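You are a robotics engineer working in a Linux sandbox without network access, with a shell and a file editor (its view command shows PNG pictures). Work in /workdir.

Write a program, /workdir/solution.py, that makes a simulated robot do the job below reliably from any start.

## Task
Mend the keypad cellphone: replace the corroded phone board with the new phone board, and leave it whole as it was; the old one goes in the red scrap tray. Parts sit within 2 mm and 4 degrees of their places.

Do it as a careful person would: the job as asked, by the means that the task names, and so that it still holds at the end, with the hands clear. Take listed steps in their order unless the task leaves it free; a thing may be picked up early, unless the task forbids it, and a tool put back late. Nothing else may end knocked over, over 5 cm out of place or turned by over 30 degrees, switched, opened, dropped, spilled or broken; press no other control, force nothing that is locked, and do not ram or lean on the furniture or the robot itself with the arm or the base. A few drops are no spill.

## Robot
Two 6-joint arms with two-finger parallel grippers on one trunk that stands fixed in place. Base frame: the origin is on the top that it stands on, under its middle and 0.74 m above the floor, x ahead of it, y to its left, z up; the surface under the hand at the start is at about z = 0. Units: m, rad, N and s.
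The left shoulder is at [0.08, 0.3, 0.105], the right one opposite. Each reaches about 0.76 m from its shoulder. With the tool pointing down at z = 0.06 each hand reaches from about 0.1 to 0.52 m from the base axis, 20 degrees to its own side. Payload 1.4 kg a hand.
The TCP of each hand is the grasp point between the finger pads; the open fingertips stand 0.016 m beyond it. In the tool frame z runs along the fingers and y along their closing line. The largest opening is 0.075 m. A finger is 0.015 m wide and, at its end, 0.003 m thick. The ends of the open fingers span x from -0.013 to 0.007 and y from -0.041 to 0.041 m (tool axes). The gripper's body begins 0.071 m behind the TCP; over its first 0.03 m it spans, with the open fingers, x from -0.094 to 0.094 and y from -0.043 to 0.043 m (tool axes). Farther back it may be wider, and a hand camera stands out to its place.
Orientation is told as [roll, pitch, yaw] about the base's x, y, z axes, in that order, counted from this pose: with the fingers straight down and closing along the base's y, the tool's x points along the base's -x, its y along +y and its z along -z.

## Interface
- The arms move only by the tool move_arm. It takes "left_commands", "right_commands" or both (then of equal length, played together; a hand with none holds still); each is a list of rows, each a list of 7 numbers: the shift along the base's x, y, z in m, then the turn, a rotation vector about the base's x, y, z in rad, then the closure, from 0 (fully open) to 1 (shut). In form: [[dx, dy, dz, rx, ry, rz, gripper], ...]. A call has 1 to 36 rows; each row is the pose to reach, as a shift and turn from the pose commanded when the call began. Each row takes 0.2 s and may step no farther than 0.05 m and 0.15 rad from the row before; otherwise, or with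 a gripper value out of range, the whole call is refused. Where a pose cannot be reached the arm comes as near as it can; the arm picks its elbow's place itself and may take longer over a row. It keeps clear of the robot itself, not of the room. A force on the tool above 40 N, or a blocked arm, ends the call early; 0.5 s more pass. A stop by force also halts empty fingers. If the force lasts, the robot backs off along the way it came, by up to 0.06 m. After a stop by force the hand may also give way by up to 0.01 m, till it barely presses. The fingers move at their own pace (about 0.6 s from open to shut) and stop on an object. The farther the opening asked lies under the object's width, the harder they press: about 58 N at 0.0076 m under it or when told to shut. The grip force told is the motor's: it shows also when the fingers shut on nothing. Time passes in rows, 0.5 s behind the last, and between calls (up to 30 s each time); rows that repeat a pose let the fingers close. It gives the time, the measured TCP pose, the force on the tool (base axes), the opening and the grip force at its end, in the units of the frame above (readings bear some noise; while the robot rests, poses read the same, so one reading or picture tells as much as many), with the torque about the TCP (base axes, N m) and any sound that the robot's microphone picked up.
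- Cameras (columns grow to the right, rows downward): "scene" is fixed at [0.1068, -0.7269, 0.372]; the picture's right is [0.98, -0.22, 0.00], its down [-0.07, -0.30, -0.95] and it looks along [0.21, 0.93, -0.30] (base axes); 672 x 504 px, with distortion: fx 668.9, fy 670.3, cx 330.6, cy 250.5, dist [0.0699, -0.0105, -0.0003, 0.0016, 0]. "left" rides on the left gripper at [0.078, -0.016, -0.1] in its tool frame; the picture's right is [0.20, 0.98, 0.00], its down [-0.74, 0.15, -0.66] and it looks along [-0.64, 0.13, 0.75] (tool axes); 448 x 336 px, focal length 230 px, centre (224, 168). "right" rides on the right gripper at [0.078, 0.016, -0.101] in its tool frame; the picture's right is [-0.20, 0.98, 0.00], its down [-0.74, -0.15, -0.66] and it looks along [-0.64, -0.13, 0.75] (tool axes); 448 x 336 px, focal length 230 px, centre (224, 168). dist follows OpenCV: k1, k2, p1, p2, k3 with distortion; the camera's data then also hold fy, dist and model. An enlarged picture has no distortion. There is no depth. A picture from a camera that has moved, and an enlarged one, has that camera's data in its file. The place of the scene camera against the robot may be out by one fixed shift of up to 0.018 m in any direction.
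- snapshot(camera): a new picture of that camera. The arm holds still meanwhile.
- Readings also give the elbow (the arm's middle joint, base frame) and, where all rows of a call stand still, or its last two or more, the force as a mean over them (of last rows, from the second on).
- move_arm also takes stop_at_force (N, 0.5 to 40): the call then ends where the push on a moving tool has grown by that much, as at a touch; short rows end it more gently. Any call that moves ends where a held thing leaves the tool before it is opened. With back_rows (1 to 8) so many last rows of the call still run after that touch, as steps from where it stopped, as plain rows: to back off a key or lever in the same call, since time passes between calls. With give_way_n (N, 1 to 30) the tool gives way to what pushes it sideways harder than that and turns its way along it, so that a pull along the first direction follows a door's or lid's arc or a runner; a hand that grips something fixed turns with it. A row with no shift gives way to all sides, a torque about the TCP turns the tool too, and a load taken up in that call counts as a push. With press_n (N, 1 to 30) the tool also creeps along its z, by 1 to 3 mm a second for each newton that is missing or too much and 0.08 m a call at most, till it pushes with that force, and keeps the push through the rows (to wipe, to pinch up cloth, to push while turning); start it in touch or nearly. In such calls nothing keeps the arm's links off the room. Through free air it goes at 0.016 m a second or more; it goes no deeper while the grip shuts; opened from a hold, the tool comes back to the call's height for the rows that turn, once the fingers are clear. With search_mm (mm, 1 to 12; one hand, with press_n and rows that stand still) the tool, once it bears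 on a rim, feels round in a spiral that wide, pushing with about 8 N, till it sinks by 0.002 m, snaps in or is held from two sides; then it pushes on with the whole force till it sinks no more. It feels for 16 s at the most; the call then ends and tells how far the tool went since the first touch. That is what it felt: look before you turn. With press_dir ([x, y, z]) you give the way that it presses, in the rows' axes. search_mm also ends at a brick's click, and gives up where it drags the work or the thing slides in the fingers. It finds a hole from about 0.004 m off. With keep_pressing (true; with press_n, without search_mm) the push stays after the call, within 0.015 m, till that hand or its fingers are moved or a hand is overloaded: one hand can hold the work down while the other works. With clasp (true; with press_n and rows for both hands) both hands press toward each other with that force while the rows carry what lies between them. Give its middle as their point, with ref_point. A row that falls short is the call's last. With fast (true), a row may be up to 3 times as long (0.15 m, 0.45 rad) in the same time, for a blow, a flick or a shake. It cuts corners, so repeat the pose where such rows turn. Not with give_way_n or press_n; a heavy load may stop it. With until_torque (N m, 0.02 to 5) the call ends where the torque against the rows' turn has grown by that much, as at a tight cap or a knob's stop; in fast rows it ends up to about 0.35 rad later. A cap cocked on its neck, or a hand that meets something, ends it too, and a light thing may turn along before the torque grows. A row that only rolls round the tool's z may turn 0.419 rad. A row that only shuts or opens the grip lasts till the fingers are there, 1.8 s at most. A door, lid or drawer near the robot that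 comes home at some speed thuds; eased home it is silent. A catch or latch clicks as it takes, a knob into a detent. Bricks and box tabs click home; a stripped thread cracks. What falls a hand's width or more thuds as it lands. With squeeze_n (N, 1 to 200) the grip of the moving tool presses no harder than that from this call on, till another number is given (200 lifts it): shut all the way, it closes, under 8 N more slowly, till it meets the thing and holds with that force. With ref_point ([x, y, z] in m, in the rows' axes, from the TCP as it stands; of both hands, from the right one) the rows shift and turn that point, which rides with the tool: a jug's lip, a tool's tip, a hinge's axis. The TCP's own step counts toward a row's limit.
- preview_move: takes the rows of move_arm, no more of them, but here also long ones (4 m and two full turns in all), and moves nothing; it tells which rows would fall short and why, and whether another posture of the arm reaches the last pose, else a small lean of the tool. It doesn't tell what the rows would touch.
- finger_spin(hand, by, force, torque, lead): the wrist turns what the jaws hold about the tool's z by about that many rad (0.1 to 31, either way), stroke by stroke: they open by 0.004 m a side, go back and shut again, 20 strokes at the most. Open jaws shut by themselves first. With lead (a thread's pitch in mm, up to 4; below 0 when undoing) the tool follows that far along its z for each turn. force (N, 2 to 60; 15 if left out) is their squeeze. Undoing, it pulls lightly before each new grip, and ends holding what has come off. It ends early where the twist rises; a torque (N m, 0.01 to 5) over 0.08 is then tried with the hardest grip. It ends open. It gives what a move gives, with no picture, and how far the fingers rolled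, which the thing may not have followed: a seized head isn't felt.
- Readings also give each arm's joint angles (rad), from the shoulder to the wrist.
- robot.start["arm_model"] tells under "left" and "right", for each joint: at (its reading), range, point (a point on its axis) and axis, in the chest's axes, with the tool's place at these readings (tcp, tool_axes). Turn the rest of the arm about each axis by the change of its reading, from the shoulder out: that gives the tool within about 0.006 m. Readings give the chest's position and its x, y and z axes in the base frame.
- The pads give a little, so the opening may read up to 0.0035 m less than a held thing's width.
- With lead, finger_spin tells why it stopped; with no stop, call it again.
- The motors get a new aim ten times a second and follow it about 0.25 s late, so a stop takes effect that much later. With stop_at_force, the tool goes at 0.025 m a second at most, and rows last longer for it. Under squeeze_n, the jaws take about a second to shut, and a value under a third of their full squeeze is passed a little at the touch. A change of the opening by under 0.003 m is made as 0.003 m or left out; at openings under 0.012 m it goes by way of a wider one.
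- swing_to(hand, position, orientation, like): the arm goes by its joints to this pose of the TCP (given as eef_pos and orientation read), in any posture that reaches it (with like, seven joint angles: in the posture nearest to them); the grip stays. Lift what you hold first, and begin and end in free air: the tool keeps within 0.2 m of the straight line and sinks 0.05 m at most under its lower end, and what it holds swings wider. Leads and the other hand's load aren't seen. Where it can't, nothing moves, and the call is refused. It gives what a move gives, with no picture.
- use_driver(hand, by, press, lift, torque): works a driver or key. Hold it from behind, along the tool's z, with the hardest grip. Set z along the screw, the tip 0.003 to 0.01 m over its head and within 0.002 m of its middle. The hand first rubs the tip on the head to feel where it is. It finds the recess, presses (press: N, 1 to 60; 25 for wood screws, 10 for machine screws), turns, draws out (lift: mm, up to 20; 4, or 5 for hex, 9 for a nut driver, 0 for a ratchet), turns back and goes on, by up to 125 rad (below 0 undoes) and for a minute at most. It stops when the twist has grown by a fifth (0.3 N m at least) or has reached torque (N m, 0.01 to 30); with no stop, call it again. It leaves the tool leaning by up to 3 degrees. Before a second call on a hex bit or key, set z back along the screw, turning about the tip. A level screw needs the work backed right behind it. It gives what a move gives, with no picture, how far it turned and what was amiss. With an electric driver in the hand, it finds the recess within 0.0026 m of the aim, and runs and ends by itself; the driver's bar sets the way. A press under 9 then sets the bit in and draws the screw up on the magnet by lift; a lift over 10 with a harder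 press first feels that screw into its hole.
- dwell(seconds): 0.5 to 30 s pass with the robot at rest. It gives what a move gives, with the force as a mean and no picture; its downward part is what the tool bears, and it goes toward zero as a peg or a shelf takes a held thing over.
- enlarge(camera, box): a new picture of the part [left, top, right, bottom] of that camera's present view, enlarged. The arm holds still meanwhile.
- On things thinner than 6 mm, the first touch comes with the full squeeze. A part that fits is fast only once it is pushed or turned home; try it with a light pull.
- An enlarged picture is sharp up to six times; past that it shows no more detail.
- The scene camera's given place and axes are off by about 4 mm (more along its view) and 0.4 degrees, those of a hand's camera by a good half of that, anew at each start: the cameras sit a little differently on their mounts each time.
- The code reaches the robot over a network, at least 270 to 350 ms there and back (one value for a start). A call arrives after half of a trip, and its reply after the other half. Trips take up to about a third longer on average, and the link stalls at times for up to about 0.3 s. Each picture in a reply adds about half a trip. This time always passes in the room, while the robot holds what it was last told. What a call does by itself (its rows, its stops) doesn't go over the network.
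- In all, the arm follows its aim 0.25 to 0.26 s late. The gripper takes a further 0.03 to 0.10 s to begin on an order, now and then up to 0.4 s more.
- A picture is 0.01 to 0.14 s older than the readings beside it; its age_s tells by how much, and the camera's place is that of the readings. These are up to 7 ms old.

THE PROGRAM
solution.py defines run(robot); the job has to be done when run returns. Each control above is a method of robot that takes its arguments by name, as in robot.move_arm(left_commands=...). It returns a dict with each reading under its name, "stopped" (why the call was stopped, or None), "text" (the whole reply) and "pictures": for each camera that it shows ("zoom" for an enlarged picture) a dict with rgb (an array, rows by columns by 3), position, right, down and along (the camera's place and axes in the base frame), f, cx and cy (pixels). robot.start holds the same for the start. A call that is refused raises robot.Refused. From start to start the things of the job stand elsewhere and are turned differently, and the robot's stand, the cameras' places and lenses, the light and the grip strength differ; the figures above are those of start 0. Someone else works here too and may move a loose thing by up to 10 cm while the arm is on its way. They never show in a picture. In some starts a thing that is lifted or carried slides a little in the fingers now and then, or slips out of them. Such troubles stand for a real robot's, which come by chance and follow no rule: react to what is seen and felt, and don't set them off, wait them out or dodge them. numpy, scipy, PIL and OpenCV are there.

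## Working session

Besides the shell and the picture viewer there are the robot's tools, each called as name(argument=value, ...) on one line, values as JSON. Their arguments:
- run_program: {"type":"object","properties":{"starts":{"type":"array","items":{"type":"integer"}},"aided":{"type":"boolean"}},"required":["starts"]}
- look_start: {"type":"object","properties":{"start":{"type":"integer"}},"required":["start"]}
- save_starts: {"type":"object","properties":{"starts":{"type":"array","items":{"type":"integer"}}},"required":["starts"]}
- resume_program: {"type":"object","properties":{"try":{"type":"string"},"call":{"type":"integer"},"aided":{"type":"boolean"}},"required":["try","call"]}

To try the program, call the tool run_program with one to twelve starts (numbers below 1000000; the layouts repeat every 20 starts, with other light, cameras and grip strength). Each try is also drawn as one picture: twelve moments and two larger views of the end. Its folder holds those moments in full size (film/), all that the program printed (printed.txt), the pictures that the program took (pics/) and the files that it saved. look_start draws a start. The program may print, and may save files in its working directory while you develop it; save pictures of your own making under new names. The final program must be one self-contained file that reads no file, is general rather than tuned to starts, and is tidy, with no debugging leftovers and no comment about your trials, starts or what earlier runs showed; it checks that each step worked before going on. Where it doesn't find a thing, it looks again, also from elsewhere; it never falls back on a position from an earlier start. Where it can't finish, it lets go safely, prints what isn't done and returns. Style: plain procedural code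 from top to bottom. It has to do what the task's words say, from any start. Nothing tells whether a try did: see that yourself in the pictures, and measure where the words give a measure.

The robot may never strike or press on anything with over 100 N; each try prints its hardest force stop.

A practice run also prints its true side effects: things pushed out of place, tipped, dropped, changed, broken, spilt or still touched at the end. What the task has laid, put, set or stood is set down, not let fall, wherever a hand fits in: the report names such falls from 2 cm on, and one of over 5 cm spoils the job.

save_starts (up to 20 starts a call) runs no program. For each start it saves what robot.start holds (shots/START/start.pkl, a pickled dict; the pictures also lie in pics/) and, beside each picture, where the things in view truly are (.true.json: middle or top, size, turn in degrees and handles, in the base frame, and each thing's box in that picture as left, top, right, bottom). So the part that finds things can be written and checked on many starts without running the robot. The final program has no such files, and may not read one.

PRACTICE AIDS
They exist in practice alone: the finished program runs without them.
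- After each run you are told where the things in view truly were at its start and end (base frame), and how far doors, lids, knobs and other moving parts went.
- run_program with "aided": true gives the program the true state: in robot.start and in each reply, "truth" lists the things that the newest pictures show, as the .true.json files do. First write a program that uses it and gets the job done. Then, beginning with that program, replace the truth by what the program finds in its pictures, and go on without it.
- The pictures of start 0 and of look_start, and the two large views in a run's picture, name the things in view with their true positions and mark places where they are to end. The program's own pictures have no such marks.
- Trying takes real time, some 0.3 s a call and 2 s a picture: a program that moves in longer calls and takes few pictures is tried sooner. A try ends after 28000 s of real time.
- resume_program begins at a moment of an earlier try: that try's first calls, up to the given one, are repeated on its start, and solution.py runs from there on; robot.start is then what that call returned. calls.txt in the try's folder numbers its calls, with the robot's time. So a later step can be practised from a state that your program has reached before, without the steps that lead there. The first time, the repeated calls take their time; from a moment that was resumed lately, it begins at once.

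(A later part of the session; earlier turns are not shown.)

```bash
cd /workdir/dev; cat fit0.py kin0.py models2.py
```

```text
import numpy as np, cv2
from scipy.spatial.transform import Rotation as Rot
from scipy.spatial import ConvexHull
MM=0.001
def frame(R=np.eye(3), p=(0,0,0)):
    T=np.eye(4); T[:3,:3]=R; T[:3,3]=p; return T
def flat(x,y,z=0.0,yaw=0.0):
    return frame(Rot.from_euler('z',yaw).as_matrix(),(x,y,z))
def inv(T):
    return frame(T[:3,:3].T,-T[:3,:3].T@T[:3,3])
def apply(T,P):
    return np.asarray(P)@T[:3,:3].T+T[:3,3]
def twist(v):
    return frame(Rot.from_rotvec(v[3:]).as_matrix(),v[:3])
def untwist(T):
    return np.r_[T[:3,3],Rot.from_matrix(T[:3,:3]).as_rotvec()]
def camera_pose(pic):
    R=np.column_stack([pic['right'],pic['down'],pic['along']])
    return frame(Rot.from_matrix(R).as_matrix(),pic['position'])
def pixels(pic,Pc):
    return Pc[...,:2]/Pc[...,2:]*pic['f']+[pic['cx']-.5,pic['cy']-.5]
def rounded(x0,x1,y0,y1,r,n=4):
    if r==0: return np.array([(x1,y0),(x1,y1),(x0,y1),(x0,y0)],float)
    out=[]
    for k,(x,y) in enumerate([(x1-r,y0+r),(x1-r,y1-r),(x0+r,y1-r),(x0+r,y0+r)]):
        a=(k-1+np.linspace(0,1,n+1))*np.pi/2
        out+=list(np.c_[x+r*np.cos(a),y+r*np.sin(a)])
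    return np.array(out)
def circle(x,y,r,n=16):
    a=np.arange(n)*2*np.pi/n
    r=r/np.cos(np.pi/n)
    return np.c_[x+r*np.cos(a),y+r*np.sin(a)]
def edge(poly,z,sign=0,step=2.0,counts=None,margin=0.0):
    out=[]
    cs=[]
    for i,(a,b) in enumerate(zip(poly,np.roll(poly,-1,0))):
        L=np.linalg.norm(b-a)
        n=counts[i] if counts is not None else max(1,int(L/step))
        cs.append(n)
        for s in (np.arange(n)+.5)/n:
            out.append([*(a+s*(b-a))*MM,z*MM,*(b-a)/L,0,sign])
    return np.array(out),cs
def solid(poly,z0,z1):
    P=np.vstack([np.c_[poly,np.full(len(poly),z)] for z in (z0,z1)])*MM
    return hull(P)
def hull(P):
    return np.unique(ConvexHull(P).equations.round(7),axis=0)
def hidden(P,eye,solids,grow):
    out=np.zeros(len(P),bool)
    for H in solids:
        a=P@H[:,:3].T+H[:,3]-grow
        b=H[:,:3]@eye+H[:,3]-grow
        with np.errstate(all='ignore'):
            t=a/(a-b)
        lo=np.where((a>0)&(b<=0),t,0).max(1)
        hi=np.where((a<=0)&(b>0),t,1).min(1)
        out|=(lo<hi)&~((a>0)&(b>0)).any(1)
    return out
def features(pic,blur=0.8):
    return cv2.GaussianBlur(pic['rgb'].astype(np.float32)+25,(0,0),blur)
def search(pic,img,T,E,reach,maskfn=None):
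    Pc=apply(T,E[:,:3]); u=pixels(pic,Pc)
    t=pixels(pic,apply(T,E[:,:3]+1e-4*E[:,3:6]))-u
    t/=np.linalg.norm(t,axis=1,keepdims=True)
    n=np.c_[t[:,1],-t[:,0]]   # inward
    s=np.arange(-reach-1.5,reach+1.6,.5)
    prof=0
    for w in(-1.2,0,1.2):
        q=(u[:,None]+s[None,:,None]*n[:,None]+w*t[:,None]).astype(np.float32)
        prof=prof+cv2.remap(img,q[...,0],q[...,1],cv2.INTER_CUBIC,borderMode=cv2.BORDER_REPLICATE)/3
    d=(prof[:,2:]-prof[:,:-2]); s=s[1:-1]
    g=np.linalg.norm(d,axis=2)
    c=np.linalg.norm(d/prof[:,1:-1],axis=2)[:,1:-1]/np.sqrt(3)
    ok=(E[:,6,None]*d.sum(2)>=0)
    peak=(g[:,1:-1]>=g[:,:-2])&(g[:,1:-1]>g[:,2:])&ok[:,1:-1]&(c>0.025)
    den=g[:,:-2]-2*g[:,1:-1]+g[:,2:]
    pos=s[1:-1]+0.25*(g[:,:-2]-g[:,2:])/np.minimum(den,-1e-9)
    return u,n,np.where(peak,pos,0),np.where(peak,np.minimum(c,0.15)/0.15,0)
def visible(pic,T,E,solids,blockers=()):
    eye=inv(T)[:3,3]
    Pc=apply(T,E[:,:3]); u=pixels(pic,Pc)
    h,w=pic['rgb'].shape[:2]
    ok=(Pc[:,2]>0.02)&(u[:,0]>3)&(u[:,1]>3)&(u[:,0]<w-4)&(u[:,1]<h-4)
    ok&=~hidden(E[:,:3],eye,solids,-0.00025)
    for Tb,sol,grow in blockers:
        ok&=~hidden(apply(inv(Tb),Pc),inv(Tb)[:3,3],sol,grow)
    return ok
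def fit(pic,T,E0,solids,blockers=(),reaches=(14,8,4,2.5,2),prior=(0.02,0.15),ret=False):
    img=features(pic); T0=T.copy()
    W0=np.diag([prior[0]**-2]*3+[prior[1]**-2]*3)
    for reach in reaches:
        vis=visible(pic,T,E0,solids,blockers); E=E0[vis]
        if len(E)<10: return None
        u,n,pos,st=search(pic,img,T,E,reach)
        for it in range(6):
            sig=max(reach*0.6*0.7**it,0.6)
            Pc=apply(T,E[:,:3])
            cur=((pixels(pic,Pc)-u)*n).sum(1)
            r=pos-cur[:,None]
            sc=st*np.exp(-.5*(r/sig)**2)
            k=sc.argmax(1); i=np.arange(len(E))
            r=r[i,k]; w=sc[i,k]
            gc=pic['f']/Pc[:,2:]*np.c_[n,-(n*Pc[:,:2]).sum(1)/Pc[:,2]]
            go=gc@T[:3,:3]
            J=np.c_[go,np.cross(E[:,:3],go)]
            H=(J.T*w)@J/sig**2/4+W0
            v=np.linalg.solve(H,(J.T*w)@r/sig**2/4-W0@untwist(inv(T0)@T))
            T=T@twist(v)
    good=(np.abs(r)<1.0)&(w>0.05)
    out=dict(T=T,share=good.mean(),n=int(good.sum()),rms=np.sqrt((w*r*r).sum()/w.sum()),sd=np.sqrt(np.diag(np.linalg.inv(H))))
    if ret: out.update(idx=np.where(vis)[0],u=u+n*(pos[i,k])[:,None],nn=n,w=w,good=good)
    return out
def overlay(pic,T,E,solids,blockers=(),k=2,res=None,gain=1.3,im=None):
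    if im is None:
        im=cv2.resize(pic['rgb'][:,:,::-1],None,fx=k,fy=k,interpolation=cv2.INTER_CUBIC)
        im=np.clip(255*(im/255.)**(1/gain),0,255).astype(np.uint8)
    vis=visible(pic,T,E,solids,blockers)
    good=np.ones(len(E),bool)
    if res is not None: good[:]=False; good[res['idx'][res['good']]]=True
    for p,g in zip((pixels(pic,apply(T,E[vis,:3]))+.5)*k-.5,good[vis]):
        cv2.circle(im,tuple((p*16).astype(int)),14,(0,255,0) if g else (0,0,255),-1,cv2.LINE_AA,4)
    return im
USED=[0,1,3,4,5,6]
def make_arm(start,h):
    m=start['arm_model'][h]
    chest=np.array(start['chest position'])
    ax=np.array(m['axis'])[USED]; ax/=np.linalg.norm(ax,axis=1,keepdims=True)
    return dict(at=np.array(m['at'])[USED],range=np.array(m['range'])[USED],point=np.array(m['point'])[USED]+chest,axis=ax,
                tool=frame(Rot.from_matrix(np.array(m['tool_axes']).T).as_matrix(),np.array(m['tcp'])+chest))
def fk(arm,q,jac=False):
    T=np.eye(4); ax=[]; pt=[]
    for a,p,d in zip(arm['axis'],arm['point'],q-arm['at']):
        ax.append(T[:3,:3]@a); pt.append(apply(T,p))
        R=Rot.from_rotvec(a*d).as_matrix()
        T=T@frame(R,p-R@p)
    T=T@arm['tool']
    if not jac: return T
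    ax=np.array(ax)
    return T,np.vstack([np.cross(ax,T[:3,3]-np.array(pt)).T,ax.T])
def gap(A,B):
    return np.r_[A[:3,3]-B[:3,3],Rot.from_matrix(A[:3,:3]@B[:3,:3].T).as_rotvec()]
def ik(arm,T,q):
    q=np.array(q,float)
    for i in range(40):
        F,J=fk(arm,q,True); e=gap(T,F)
        if np.abs(e).max()<1e-6: break
        d=np.linalg.solve(J.T@J+1e-6*np.eye(6),J.T@e)
        q+=d/max(1,np.abs(d).max()/0.4)
    return q
D=dict(plx=102.4,ply=32.5,plz=6.0,scx=95.7,scy=23.1,scr=2.6,scz=6.6,jx=76,jy=15,jz=18,
 hx=62,hy=27,hr=8,hz0=14,hz1=21,lox=59.6,loy=24.6,lor=5.6,lz=23.5,lix=58,liy=23.3,lir=4.2,
 cvz=13.5,clx=-42,cly=9,clo=5.47,cli=3.69,clz=14.3,
 pcx=57.1,pcy=22.4,pcc=5,pck=11.8,pcz=1.2,spx0=-51,spx1=-21,spy=19,spr=3,spz=13,blx=-42,bly=9,blo=4,bli=2.5,blz=13.6,
 frx0=-15.2,frx1=43.2,fry=19.6,frz=8.7,flx0=-12.9,flx1=40.9,fly=17.35,flz=6.2,gx0=-16.7,gx1=-13,gw=1.35,gy=5,gz=8.9,
 dx0=-52,dx1=-12,dy=17,dz=18.6,kx0=-6,kx1=54,ky=19,kz=18.8,keya=46,keyb=53,keyz=23.5,jzb=6,jxb=76,jyb=15,cvx=62,cvy=27,sbat=24,sbx=14,sboard=18,scov=21,rcx=26.5,rcy=17,rcz=8,btb=0,
 btx=26.5,bty=17,btz=8,btr=-20.5)
CNT={}
def E_(name,poly,z,sign=0,step=2.0):
    e,c=edge(poly,z,sign,step,CNT.get(name)); CNT[name]=c
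    return e
def box(x,y,r=0): return rounded(-x,x,-y,y,r)
def pcb(d):
    x,y,c,k=d['pcx'],d['pcy'],d['pcc'],d['pck']
    return np.array([(x-c,-y),(x,-y+c),(x,y-k),(x-k,y),(-x+c,y),(-x,y-c),(-x,-y+c),(-x+c,-y)])
def rig(d):
    pl=box(d['plx'],d['ply']); jw=box(d['jx'],d['jy']); h=box(d['hx'],d['hy'],d['hr'])
    E=[E_('scr',circle(sx*d['scx'],sy*d['scy'],d['scr'],12),d['scz'],0) for sx in(-1,1) for sy in(-1,1)]
    key=np.array([(d['keya'],d['liy']),(d['lix'],d['liy']-d['lix']+d['keya']),(d['lix'],d['liy']-d['lix']+d['keyb']),(d['keyb'],d['liy'])])
    J=[E_('jaw',jw,d['jz'],-1,1.5),E_('jawb',box(d['jxb'],d['jyb']),d['jzb'],-1,1.5)]
    if 'jm' not in CNT: CNT['jm']=[np.abs(j[:,0])>0.063 for j in J]
    E+=[j[m] for j,m in zip(J,CNT['jm'])]+[E_('pl',pl,d['plz'],1,6),E_('hb',h,d['hz0'],-1),E_('ht',h,d['hz1'],-1),
        E_('li',box(d['lix'],d['liy'],d['lir']),d['lz'],-1),E_('key',key,d['keyz'],1,1.5),
        E_('dis',rounded(d['dx0'],d['dx1'],-d['dy'],d['dy'],0),d['dz'],1),E_('kp',rounded(d['kx0'],d['kx1'],-d['ky'],d['ky'],3,2),d['kz'],1)]
    S=[solid(box(d['jx']-.3,d['jy']-.3),0,d['jz']-.3),solid(h,d['hz0'],17.5)]
    return np.vstack(E),S
def cover(d):
    h=box(d['hx'],d['hy'],d['hr'])
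    E=[E_('cvb',h,0,-1),E_('cv',box(d['cvx'],d['cvy'],d['hr']),d['cvz'],-1),E_('clo',circle(d['clx'],d['cly'],d['clo']),d['clz'],1),E_('cli',circle(d['clx'],d['cly'],d['cli']),d['clz'],-1)]
    return np.vstack(E),[solid(box(min(d['cvx'],62),min(d['cvy'],27),d['hr']),0,d['cvz'])]
def board(d):
    p=pcb(d); sp=rounded(d['spx0'],d['spx1'],-d['spy'],d['spy'],d['spr'],2); fr=rounded(d['frx0'],d['frx1'],-d['fry'],d['fry'],0)
    fl=rounded(d['flx0'],d['flx1'],-d['fly'],d['fly'],0)
    E=[E_('pcb',p,d['pcz'],0),E_('sp',sp,d['spz']),E_('spb',sp,d['pcz'],-1),E_('blo',circle(d['blx'],d['bly'],d['blo']),d['blz'],1),E_('bli',circle(d['blx'],d['bly'],d['bli']),d['blz'],-1),
       E_('fr',fr,d['frz']),E_('fl',fl,d['flz'],1)]
    for y in(-1,0,1): E.append(E_('g',rounded(d['gx0'],d['gx1'],y*d['gy']-d['gw'],y*d['gy']+d['gw'],0),d['gz'],1,1.2))
    S=[solid(p,0,d['pcz']),solid(sp,0,d['spz'])]
    for b in [(d['frx0'],d['flx0'],-d['fry'],d['fry']),(d['flx1'],d['frx1'],-d['fry'],d['fry']),(d['frx0'],d['frx1'],-d['fry'],-d['fly']),(d['frx0'],d['frx1'],d['fly'],d['fry'])]:
        S.append(solid(rounded(*b,0),0,d['frz']-.3))
    return np.vstack(E),S
def battery(d):
    b=box(d['btx'],d['bty'])
    E=[E_('btw',rounded(d['btr'],d['btx'],-d['bty'],d['bty'],0),d['btz'],1,1.2),E_('btr',box(d['rcx'],d['rcy']),d['rcz'],0,1.2),E_('btb',b,d['btb'],0,1.2)]
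    if 'bm' not in CNT: CNT['bm']=E[1][:,0]<-0.0205
    E[1]=E[1][CNT['bm']]
    return np.vstack(E),[solid(box(d['btx']-.1,d['bty']-.1),0,d['btz']-.1)]
def moved(model,T):
    E,S=model; E=E.copy(); E[:,:3]=apply(T,E[:,:3]); E[:,3:6]=E[:,3:6]@T[:3,:3].T
    return E,[H@inv(T) for H in S]
def merged(*ms):
    return np.vstack([m[0] for m in ms]),[H for m in ms for H in m[1]]
def coarse(pic,T,E,S,blockers=(),rng=60,yaws=(-.08,-.04,0,.04,.08),scales=(-.1,-.05,0,.05,.1)):
    img=np.log(features(pic,1.5))
    gx=cv2.Sobel(img,cv2.CV_32F,1,0).mean(2)/8; gy=cv2.Sobel(img,cv2.CV_32F,0,1).mean(2)/8
    best=[]
    sh=np.stack(np.meshgrid(*[np.arange(-rng,rng+1,2.)]*2),-1).reshape(-1,2)
    for dz in scales:
      for yaw in yaws:
        T1=T@flat(0,0,0,yaw); T1[:3,3]*=1+dz
        e=E[visible(pic,T1,E,S,blockers)]
        u=pixels(pic,apply(T1,e[:,:3])); t=pixels(pic,apply(T1,e[:,:3]+1e-4*e[:,3:6]))-u
        t/=np.linalg.norm(t,axis=1,keepdims=True); n=np.c_[t[:,1],-t[:,0]]
        q=(u[None]+sh[:,None]).astype(np.float32)
        g=cv2.remap(gx,q[...,0],q[...,1],0)*n[:,0]+cv2.remap(gy,q[...,0],q[...,1],0)*n[:,1]
        sc=np.clip(np.where(e[:,6]==0,np.abs(g),g*e[:,6]),0,0.06).mean(1)
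        k=sc.argmax(); d=sh[k]/pic['f']
        best.append((sc[k],frame(Rot.from_rotvec([-d[1],d[0],0]).as_matrix())@T1))
    return max(best,key=lambda b:b[0])[1]
```

```bash
cd /workdir/dev; cat motion1.py motion2.py e8.py
```

```text
R0 = np.diag([-1., 1., -1.])
BAND = np.array([0.006, 0.022, 0.016, 0.018, 0.017, 0.014])
FINGER = np.array([(5.8, 25.9, -54.9), (5.8, 7.8, -11.8), (5.7, 2.8, 16.1), (4.7, 0.2, 15.9), (-8.9, -0.35, 11.7), (-61, 3.2, -47.3)])
LOG = []

def finger_edges(width):
    out = []
    for s in (-1, 1):
        P = np.c_[FINGER[:, 0], s * (FINGER[:, 1] + width / MM / 2), FINGER[:, 2]] * MM
        for a, b, n in zip(P[:-1], P[1:], (14, 12, 3, 6, 16)):
            t = (b - a) / np.linalg.norm(b - a)
            out += [[*(a + k * (b - a)), *(t * s), -1] for k in np.linspace(0.2, 0.8, n)]
    return np.array(out)

def finger_solids(width):
    out = []
    for s in (-1, 1):
        for pts in ([FINGER[1], FINGER[2], FINGER[3], FINGER[4], (-29, 7.8, -11.8), (-29, 1, -11.8), (5.8, 1, -11.8)],
                    [FINGER[1], (-29, 7.8, -11.8), (-29, 1, -11.8), (5.8, 1, -11.8), (5.8, 28, -57), (5.8, 3, -70), (5.8, 28, -70), (-80, 4, -70), (-80, 28, -70)]):
            out.append(hull((np.array(pts) + [0, width / MM / 2, 0]) * [1, s, 1] * MM))
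    out.append(solid(rounded(-90, 8, -60, 60, 0), -100, -66))
    return out

def make_hand(robot, name):
    arm = make_arm(robot.start, name)
    arm.update(name=name, robot=robot, grip=0.0, tilt=np.zeros(3), rise=0.0)
    take_reading(arm, robot.start)
    arm['cmd'] = arm['read'].copy(); arm['qc'] = arm['q'].copy()
    pic = robot.start['pictures'][name]
    arm['mount'] = inv(arm['read']) @ camera_pose(pic)
    r = fit(pic, inv(arm['mount']), finger_edges(arm['width']), [], reaches=(12, 8, 4, 2), prior=(0.005, 0.003))
    print('mount', r['share'], (inv(r['T'])[:3, 3] - arm['mount'][:3, 3]) * 1000)
    arm['mount'] = inv(r['T'])
    return arm

def take_reading(arm, r):
    h = arm['name']
    arm['read'] = frame(Rot.from_euler('xyz', r[h + '_orientation']).as_matrix() @ R0, r[h + '_eef_pos'])
    arm['q'] = ik(arm, arm['read'], np.array(r[h + '_joint angles'])[USED])
    arm['width'] = r[h + '_grip_width']; arm['squeeze'] = r[h + '_grip_force']; arm['force'] = np.array(r[h + '_wrist_force'])
    arm['reply'] = r

def tilt_of(arm, p):
    d = p - arm['point'][0]
    return Rot.from_rotvec(Rot.from_euler('z', np.arctan2(d[1], d[0])).apply(arm['tilt'])).as_matrix()

def tool_pose(arm):
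    T = arm['read']
    return frame(tilt_of(arm, T[:3, 3]) @ T[:3, :3], T[:3, 3] + [0, 0, arm['rise']])

def as_read(arm, T):
    return frame(tilt_of(arm, T[:3, 3]).T @ T[:3, :3], T[:3, 3] - [0, 0, arm['rise']])

def reach(arm, T, q, margin=0.035):
    lo, hi = arm['range'][:, 0] + margin, arm['range'][:, 1] - margin
    q = np.clip(q, lo, hi); w = np.array([1, 1, 1, .03, .03, .03])
    for i in range(60):
        F, J = fk(arm, q, True); e = gap(T, F) * w; J = J * w[:, None]
        free = np.ones(6, bool)
        for k in range(3):
            Jf = J * free
            d = np.linalg.solve(Jf.T @ Jf + 1e-7 * np.eye(6), Jf.T @ e)
            free &= ~(((q >= hi) & (d > 0)) | ((q <= lo) & (d < 0)))
        q = np.clip(q + d / max(1, np.abs(d).max() / 0.3), lo, hi)
        if np.abs(d).max() < 1e-5: break
    return q

def play(arm, qs, grip=None, **kw):
    if grip is not None: arm['grip'] = grip
    rows = []; last = arm['qc']
    for q in qs:
        q = np.clip(q, arm['range'][:, 0] + 0.005, arm['range'][:, 1] - 0.005)
        d = gap(fk(arm, q), fk(arm, last))
        n = int(max(np.linalg.norm(d[:3]) / 0.046, np.linalg.norm(d[3:]) / 0.138)) + 1
        rows += [last + (q - last) * (i + 1) / n for i in range(n)]; last = q
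    for k in range(0, len(rows), 36):
        part = rows[k:k + 36]
        cmds = [[*map(float, gap(fk(arm, q), arm['cmd'])), float(arm['grip'])] for q in part]
        r = arm['robot'].move_arm(**{arm['name'] + '_commands': cmds}, **kw)
        take_reading(arm, r)
        arm['qc'] = part[-1]; arm['cmd'] = fk(arm, part[-1])
        extra = [l for l in r['text'].split('\n') if not l.startswith(('t:', 'left_', 'right_', 'chest', 'left joints', 'right joints'))]
        if extra or r['stopped']: print('   !!', r['t'], r['stopped'], extra)
        LOG.append(('move', arm['qc'].copy(), arm['q'].copy(), {a: b for a, b in r.items() if a != 'pictures'}))
        if r['stopped']:
            arm['qc'] = arm['q'].copy(); arm['cmd'] = arm['read'].copy()
            return False
    return True

def travel(arm, goals, step=0.03, grip=None, hold=1, **kw):
    qs = []; q = arm['q']; A = arm['read']
    for G in goals:
        B = as_read(arm, G); d = gap(B, A)
        n = int(max(np.linalg.norm(d[:3]) / step, np.linalg.norm(d[3:]) / (step * 4))) + 1
        for i in range(1, n + 1):
            q1 = reach(arm, frame(Rot.from_rotvec(d[3:] * i / n).as_matrix() @ A[:3, :3], A[:3, 3] + d[:3] * i / n), q)
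            lead = BAND * np.clip((q1 - q) * n / 0.003, -1, 1)
            if i == 1: qs.append(q + lead * 0.8)
            qs.append(q1 + lead); q = q1
        A = B
    return play(arm, qs + qs[-1:] * hold, grip, **kw)

def settle(arm, goal, tol=0.0004, tries=8, verbose=False):
    B = as_read(arm, goal); qg = reach(arm, B, arm['q']); B = fk(arm, qg)
    for i in range(tries):
        d = gap(B, arm['read']); e = qg - arm['q']; lead = arm['qc'] - arm['q']
        if verbose: print('     settle', i, (d * 1000).round(1), 'e', (e * 1000).round(1), 'lead', (lead * 1000).round(0))
        if max(np.linalg.norm(d[:2]), abs(d[2]) * 0.7, np.linalg.norm(d[3:]) * 0.05) < tol: break
        s = np.sign(e); small = np.abs(e) < tol * np.array([1.2, 1.5, 1.5, 2, 2, 6])
        push = np.maximum(lead * s, 0.75 * BAND)
        play(arm, [np.where(small, arm['q'] + 0.5 * lead, qg + s * push)] * 2)
    return i

def relax(arm):
    play(arm, [arm['q'] + 0.4 * (arm['qc'] - arm['q'])])

def picture(arm, box):
    r = arm['robot'].enlarge(camera=arm['name'], box=[float(b) for b in box])
    p = r['pictures']['zoom']
    LOG.append(('pic', arm['read'].copy(), arm['mount'].copy(), arm['width'], {a: b for a, b in p.items() if a != 'rgb'}, r.get('truth')))
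    return p

def box_around(arm, pts, margin=14):
    Pc = apply(inv(tool_pose(arm) @ arm['mount']), pts)
    u = Pc[:, :2] / Pc[:, 2:] * 230.2 + [224, 168]
    lo, hi = np.maximum(u.min(0) - margin, 0), np.minimum(u.max(0) + margin, [448, 336])
    h = min(max(hi[1] - lo[1], (hi[0] - lo[0]) * 0.75, 60), 336); size = np.array([h / 0.75, h])
    corner = np.clip((lo + hi - size) / 2, 0, [448, 336] - size)
    return [*corner, *(corner + size)]

def level(arm, Tco, z=0.0):
    """Part lying flat at height z: update tilt/rise, return its pose."""
    Tto = arm['mount'] @ Tco
    T = arm['read']; up = T[:3, :3] @ Tto[:3, 2]
    v = np.cross(up, [0, 0, 1]); v *= np.arcsin(np.linalg.norm(v)) / max(np.linalg.norm(v), 1e-9)
    d = T[:3, 3] - arm['point'][0]
    arm['tilt'] = Rot.from_euler('z', -np.arctan2(d[1], d[0])).apply(v)
    arm['rise'] += z - (tool_pose(arm) @ Tto)[2, 3]
    return tool_pose(arm) @ Tto

def fingers(arm):
    return (inv(arm['mount']), finger_solids(arm['width']), 0.0015)

def above(W, x, z, y=0.0):
    return W @ frame(R0, [x, y, z])

def measure(arm, W, model, z=0.0, rng=0, tag=''):
    E, S = model
    pic = picture(arm, box_around(arm, apply(W, E[:, :3]), 14 + rng / 2))
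    T = inv(tool_pose(arm) @ arm['mount']) @ W; bl = [fingers(arm)]
    if rng: T = coarse(pic, T, E, S, bl, rng)
    r = fit(pic, T, E, S, bl, reaches=(8, 5, 3, 2), prior=(0.02, 0.08))
    W1 = level(arm, r['T'], z)
    print('measure', tag, round(r['share'], 2), r['n'], round(r['rms'], 2), 'W', W1[:3, 3], round(np.degrees(np.arctan2(W1[1, 0], W1[0, 0])), 2), 'tilt', arm['tilt'], 'rise', round(arm['rise'], 4))
    return W1

def status(arm, tag, W=np.eye(4)):
    r = arm['reply']; T = inv(W) @ tool_pose(arm)
    print(tag, 't', r['t'], 'p', (T[:3, 3] * 1000).round(1), 'r', (Rot.from_matrix(T[:3, :3] @ R0).as_rotvec() * 1000).round(0), 'F', arm['force'], 'w', arm['width'], arm['squeeze'], 'lead', ((arm['qc'] - arm['q']) * 1000).round(0))

def truth(r):
    t = r['truth']; t = t['things'] if isinstance(t, dict) else t
    return {x['name']: x for x in t}

import itertools
KICK = np.array([0.015, 0.034, 0.027, 0.033, 0.029, 0.019])
SUBSETS = np.array(list(itertools.product((False, True), repeat=6)))

def seed(arm, T):
    d = T[:3, 3] - arm['point'][0]
    return np.array([-np.arctan2(d[1], d[0]), 0.5, 1.5, 1.1, 1.57, 0.0])

def solve(arm, T):
    B = as_read(arm, T)
    return reach(arm, B, seed(arm, B))

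def travel(arm, goals, step=0.03, grip=None, hold=1, **kw):
    qs = []; q = arm['q']
    for G in goals:
        qa, qb = q, solve(arm, G)
        A, B = fk(arm, qa), fk(arm, qb)
        n = int(max(np.linalg.norm(B[:3, 3] - A[:3, 3]) / step, np.abs(qb - qa).max() / (step * 4))) + 1
        for i in range(1, n + 1):
            q1 = qa + (qb - qa) * i / n
            q1 = reach(arm, frame(fk(arm, q1)[:3, :3], A[:3, 3] + (B[:3, 3] - A[:3, 3]) * i / n), q1)
            lead = BAND * np.clip((q1 - q) * n / 0.006, -1, 1)
            if i == 1: qs.append(q + lead * 0.8)
            qs.append(q1 + lead); q = q1
    return play(arm, qs + qs[-1:] * hold + [q + 0.3 * lead], grip, **kw)

def settle(arm, goal, tol=0.0005, tries=12, about=np.zeros(3), weights=(1, 1, .6, .025, .025, .05), verbose=False):
    B = fk(arm, solve(arm, goal)); w = np.array(weights)
    kick = arm.setdefault('kick', np.array([KICK, KICK]))
    for i in range(tries + 1):
        lever = arm['read'][:3, :3] @ about
        J = fk(arm, arm['q'], True)[1]; e = gap(B, arm['read'])
        J[:3] += np.cross(J[3:].T, lever).T; e[:3] += np.cross(e[3:], lever)
        J = J * w[:, None]; raw = e.copy(); e = e * w
        if np.linalg.norm(np.r_[e[:3], e[3:5] * 0.5, e[5]]) < tol or i == tries: break
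        best = None
        for s in SUBSETS[1:]:
            d = np.zeros(6); d[s] = np.linalg.lstsq(J[:, s], e, rcond=None)[0]
            cost = np.sum((e - J @ d) ** 2) + np.sum((J ** 2).sum(0) * s * (0.0008 + 0.2 * np.abs(d)) ** 2)
            if best is None or cost < best[0]: best = cost, d
        d = best[1]; d *= min(1, 0.02 / np.abs(d).max())
        q = arm['q']; side = (d > 0).astype(int); j = np.arange(6); s = np.sign(d)
        if not play(arm, [q + s * kick[side, j] + 2 * d * 0.85, q + d * 0.5, q + d * 0.5]): break
        got = (arm['q'] - q) * s
        short = np.abs(d) * 0.85 - got
        kick[side, j] += np.abs(s) * (np.clip(short * 0.8, -0.005, 0.005) + 0.0015 * (got < 0.0007))
        np.clip(kick, KICK * 0.3, KICK + 0.025, out=kick)
        if verbose: print('     ', i, (raw * 1000).round(1), 'd', (d * 1000).round(1), 'got', ((arm['q'] - q) * 1000).round(1))
    print('   settle', i, (raw * 1000).round(1), 'kick', (kick * 1000).round(0).tolist())
    return np.linalg.norm(e) < tol

def take_reading(arm, r):
    h = arm['name']
    q = np.array(r[h + '_joint angles'])[USED]
    F, J = fk(arm, q, True)
    arm['q'] = q + np.linalg.pinv(J[:3]) @ (np.array(r[h + '_eef_pos']) - F[:3, 3])
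    arm['read'] = fk(arm, arm['q'])
    arm['width'] = r[h + '_grip_width']; arm['squeeze'] = r[h + '_grip_force']; arm['force'] = np.array(r[h + '_wrist_force'])
    arm['reply'] = r
import pickle
np.set_printoptions(precision=4, suppress=True, linewidth=200)
def scene_zoom(robot, P, w):
    p = robot.start['pictures']['scene']; u = pixels(p, apply(inv(camera_pose(p)), P))
    try: return robot.enlarge(camera='scene', box=[float(x) for x in (u[0]-w/2, u[1]-w*3/8, u[0]+w/2, u[1]+w*3/8)])
    except robot.Refused: pass
RIG = rig(D)
COVER = dict(name='cover', model=cover(D), seat=flat(0, 0, .021), hold=above(np.eye(4), -.015, .0195), width=.054, squeeze=60, rim=.0025)
BATTERY = dict(name='battery', model=battery(D), seat=flat(.014, 0, .024), hold=above(np.eye(4), -.008, .0197), width=.034, squeeze=20, rim=.0027)
BOARD = dict(name='board', model=board(D), seat=flat(0, 0, .018), hold=above(np.eye(4), -.034, .023), width=.038, squeeze=30, rim=.0055)
def stack(*parts): return merged(RIG, *[moved(p['model'], p['seat']) for p in parts])
def up(T, h): return flat(0, 0, h) @ T
def show(T): return (untwist(T) * 1000).round(1)

def look(arm, model, W, rng=0, held=None, tag=''):
    E, S = model
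    pts = apply(W, E[:, :3])
    if held: pts = np.vstack([pts, apply(tool_pose(arm) @ held['in'], held['model'][0][:, :3])])
    pic = picture(arm, box_around(arm, pts, 10 + rng / 2))
    T = inv(tool_pose(arm) @ arm['mount']) @ W; bl = [fingers(arm)]
    if held:
        r = fit(pic, inv(arm['mount']) @ held['in'], *held['model'], bl, reaches=(8, 5, 3, 2), prior=(0.003, 0.04))
        held['in'] = arm['mount'] @ r['T']
        print('   in hand', round(r['share'], 2), r['n'], show(held['hold'] @ held['in']), (r['sd'] * 1000).round(1))
        LOG.append(('fit', held['name'], r['T'], list(bl), True))
        bl.append((r['T'], held['model'][1], 0.001))
    if rng: T = coarse(pic, T, E, S, bl, rng)
    r = fit(pic, T, E, S, bl, reaches=(8, 5, 3, 2), prior=(0.02, 0.08) if rng else (0.004, 0.02))
    LOG.append(('fit', tag, r['T'], list(bl), False))
    W1 = level(arm, r['T'])
    print('   look', tag, round(r['share'], 2), r['n'], round(r['rms'], 2), 'dW', show(inv(W) @ W1), (r['sd'] * 1000).round(1), 'tilt', arm['tilt'], 'rise', round(arm['rise'], 4))
    return W1

def lift(arm, z=0.085):
    T = tool_pose(arm); travel(arm, [up(T, z - T[2, 3])], step=0.012)

def grasp(arm, part, model, W, seat, tag):
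    G = seat @ part['hold']; opening = max(0, 1 - (part['width'] + 0.014) / 0.075)
    travel(arm, [above(W, G[0, 3] - 0.02, 0.09)], grip=opening, hold=2)
    W = look(arm, model, W, 50, tag=tag)
    travel(arm, [up(W @ G, 0.018)], step=0.012); settle(arm, up(W @ G, 0.018), 0.001)
    W = look(arm, model, W, tag=tag)
    travel(arm, [up(W @ G, 0.002)], step=0.005); settle(arm, W @ G, verbose=True)
    W = look(arm, model, W, tag=tag); settle(arm, W @ G, 0.0006)
    status(arm, 'at grip', W @ G @ frame(R0))
    play(arm, [arm['qc']] * 7, grip=1.0, squeeze_n=part['squeeze']); status(arm, 'gripped', W @ G @ frame(R0))
    part['in'] = inv(tool_pose(arm)) @ W @ seat
    q = arm['q'].copy(); T0 = tool_pose(arm)
    for i in range(1, 14):
        q1 = solve(arm, up(T0, 0.006 * i))
        play(arm, [q1 + BAND * np.clip((q1 - q) / .003, -1, 1)]); status(arm, 'pull', W @ G @ frame(R0))
        if tool_pose(arm)[2, 3] > T0[2, 3] + 0.008: break
    lift(arm, T0[2, 3] + 0.025)
    W = look(arm, *(part.get('under') or (RIG,)), W, held=part, tag=part['utag']) if seat[2, 3] > 0 else W
    lift(arm)
    return W

def release(arm, part):
    play(arm, [arm['qc']] * 4, grip=max(0, 1 - (part['width'] + 0.012) / 0.075))

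def lay(arm, part, P):
    G = P @ inv(part['in'])
    travel(arm, [up(G, 0.085 - G[2, 3]), up(G, 0.015)]); settle(arm, up(G, 0.015), 0.002)
    travel(arm, [up(G, -0.006)], step=0.004); status(arm, 'laid', G @ frame(R0))
    P = tool_pose(arm) @ part['in']; P[2, 3] = 0
    release(arm, part); lift(arm)
    return P

def insert(arm, part, W):
    model, tag = part['under'][0], part['utag']
    def goal(h): return up(W @ part['seat'], h) @ inv(part['in'])
    def err(): return show(inv(W @ part['seat']) @ tool_pose(arm) @ part['in'])
    travel(arm, [goal(0.04)], hold=2)
    W = look(arm, model, W, 30, part, tag); print('err', err())
    travel(arm, [goal(part['rim'] + 0.008)], step=0.008)
    for h in (0.008, 0.003, 0.002, 0.002, 0.002):
        settle(arm, goal(part['rim'] + h), 0.0004 if h < .004 else .001, about=part['in'][:3, 3], verbose=h < .004)
        W = look(arm, model, W, 0, part, tag); e = err(); print('err', e)
        if h < 0.0025 and max(abs(e[0]), abs(e[1]) + abs(e[5]) * .05) < 0.5: break
    for h in np.arange(part['rim'] + 0.0005, -0.001, -0.0015):
        settle(arm, goal(h), 0.0005, 5, about=part['in'][:3, 3]); print('down', h, err(), arm['force'])
    W = look(arm, model, W, 0, part, tag); print('err', err())
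    q = arm['q'].copy()
    for d in (0.004, 0.010, 0.016):
        q1 = solve(arm, goal(-d)); play(arm, [q1 + BAND * np.clip((q1 - q) / .006, -1, 1)] * 2); print('push', d, err(), arm['force'])
    W = look(arm, model, W, 0, part, tag); print('err', err())
    play(arm, [arm['q']] * 2)
    release(arm, part); lift(arm)
    travel(arm, [above(W, -0.03, 0.075)], grip=0.0, hold=2)
    W = look(arm, merged(model, moved(part['model'], part['seat'])), W, 20, tag=tag + '+' + part['name'])
    scene_zoom(arm['robot'], W[:3, 3] + [0, 0, .02], 130)
    print(truth(arm['reply']))
    return W

def body(robot):
    arm = make_hand(robot, 'left'); t = truth(robot.start)
    def at(n): return flat(*t[n]['centre'][:2], 0, np.radians(t[n]['yaw']))
    W = at('blue back cover'); N = at('new phone board'); tray = at('red scrap tray')
    COVER.update(under=(stack(BOARD, BATTERY),), utag='rig+board+battery'); BATTERY.update(under=(stack(BOARD),), utag='rig+board'); BOARD.update(under=(RIG,), utag='rig')
    W = grasp(arm, COVER, stack(COVER), W, COVER['seat'], 'rig+cover')
    Pc = lay(arm, COVER, flat(0.36, 0.38, 0, -0.6))
    W = grasp(arm, BATTERY, stack(BOARD, BATTERY), W, BATTERY['seat'], 'rig+board+battery')
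    Pb = lay(arm, BATTERY, flat(0.25, 0.12, 0, -np.pi / 2))
    W = grasp(arm, BOARD, stack(BOARD), W, BOARD['seat'], 'rig+board')
    lay(arm, BOARD, up(tray, 0.004))
    print(truth(arm['reply']))
    grasp(arm, BOARD, BOARD['model'], N, np.eye(4), 'board')
    W = insert(arm, BOARD, W)
    grasp(arm, BATTERY, BATTERY['model'], Pb, np.eye(4), 'battery')
    W = insert(arm, BATTERY, W)
    grasp(arm, COVER, COVER['model'], Pc, np.eye(4), 'cover')
    W = insert(arm, COVER, W)

def run(robot):
    try: body(robot)
    finally: pickle.dump(LOG, open('log.pkl', 'wb'))
```

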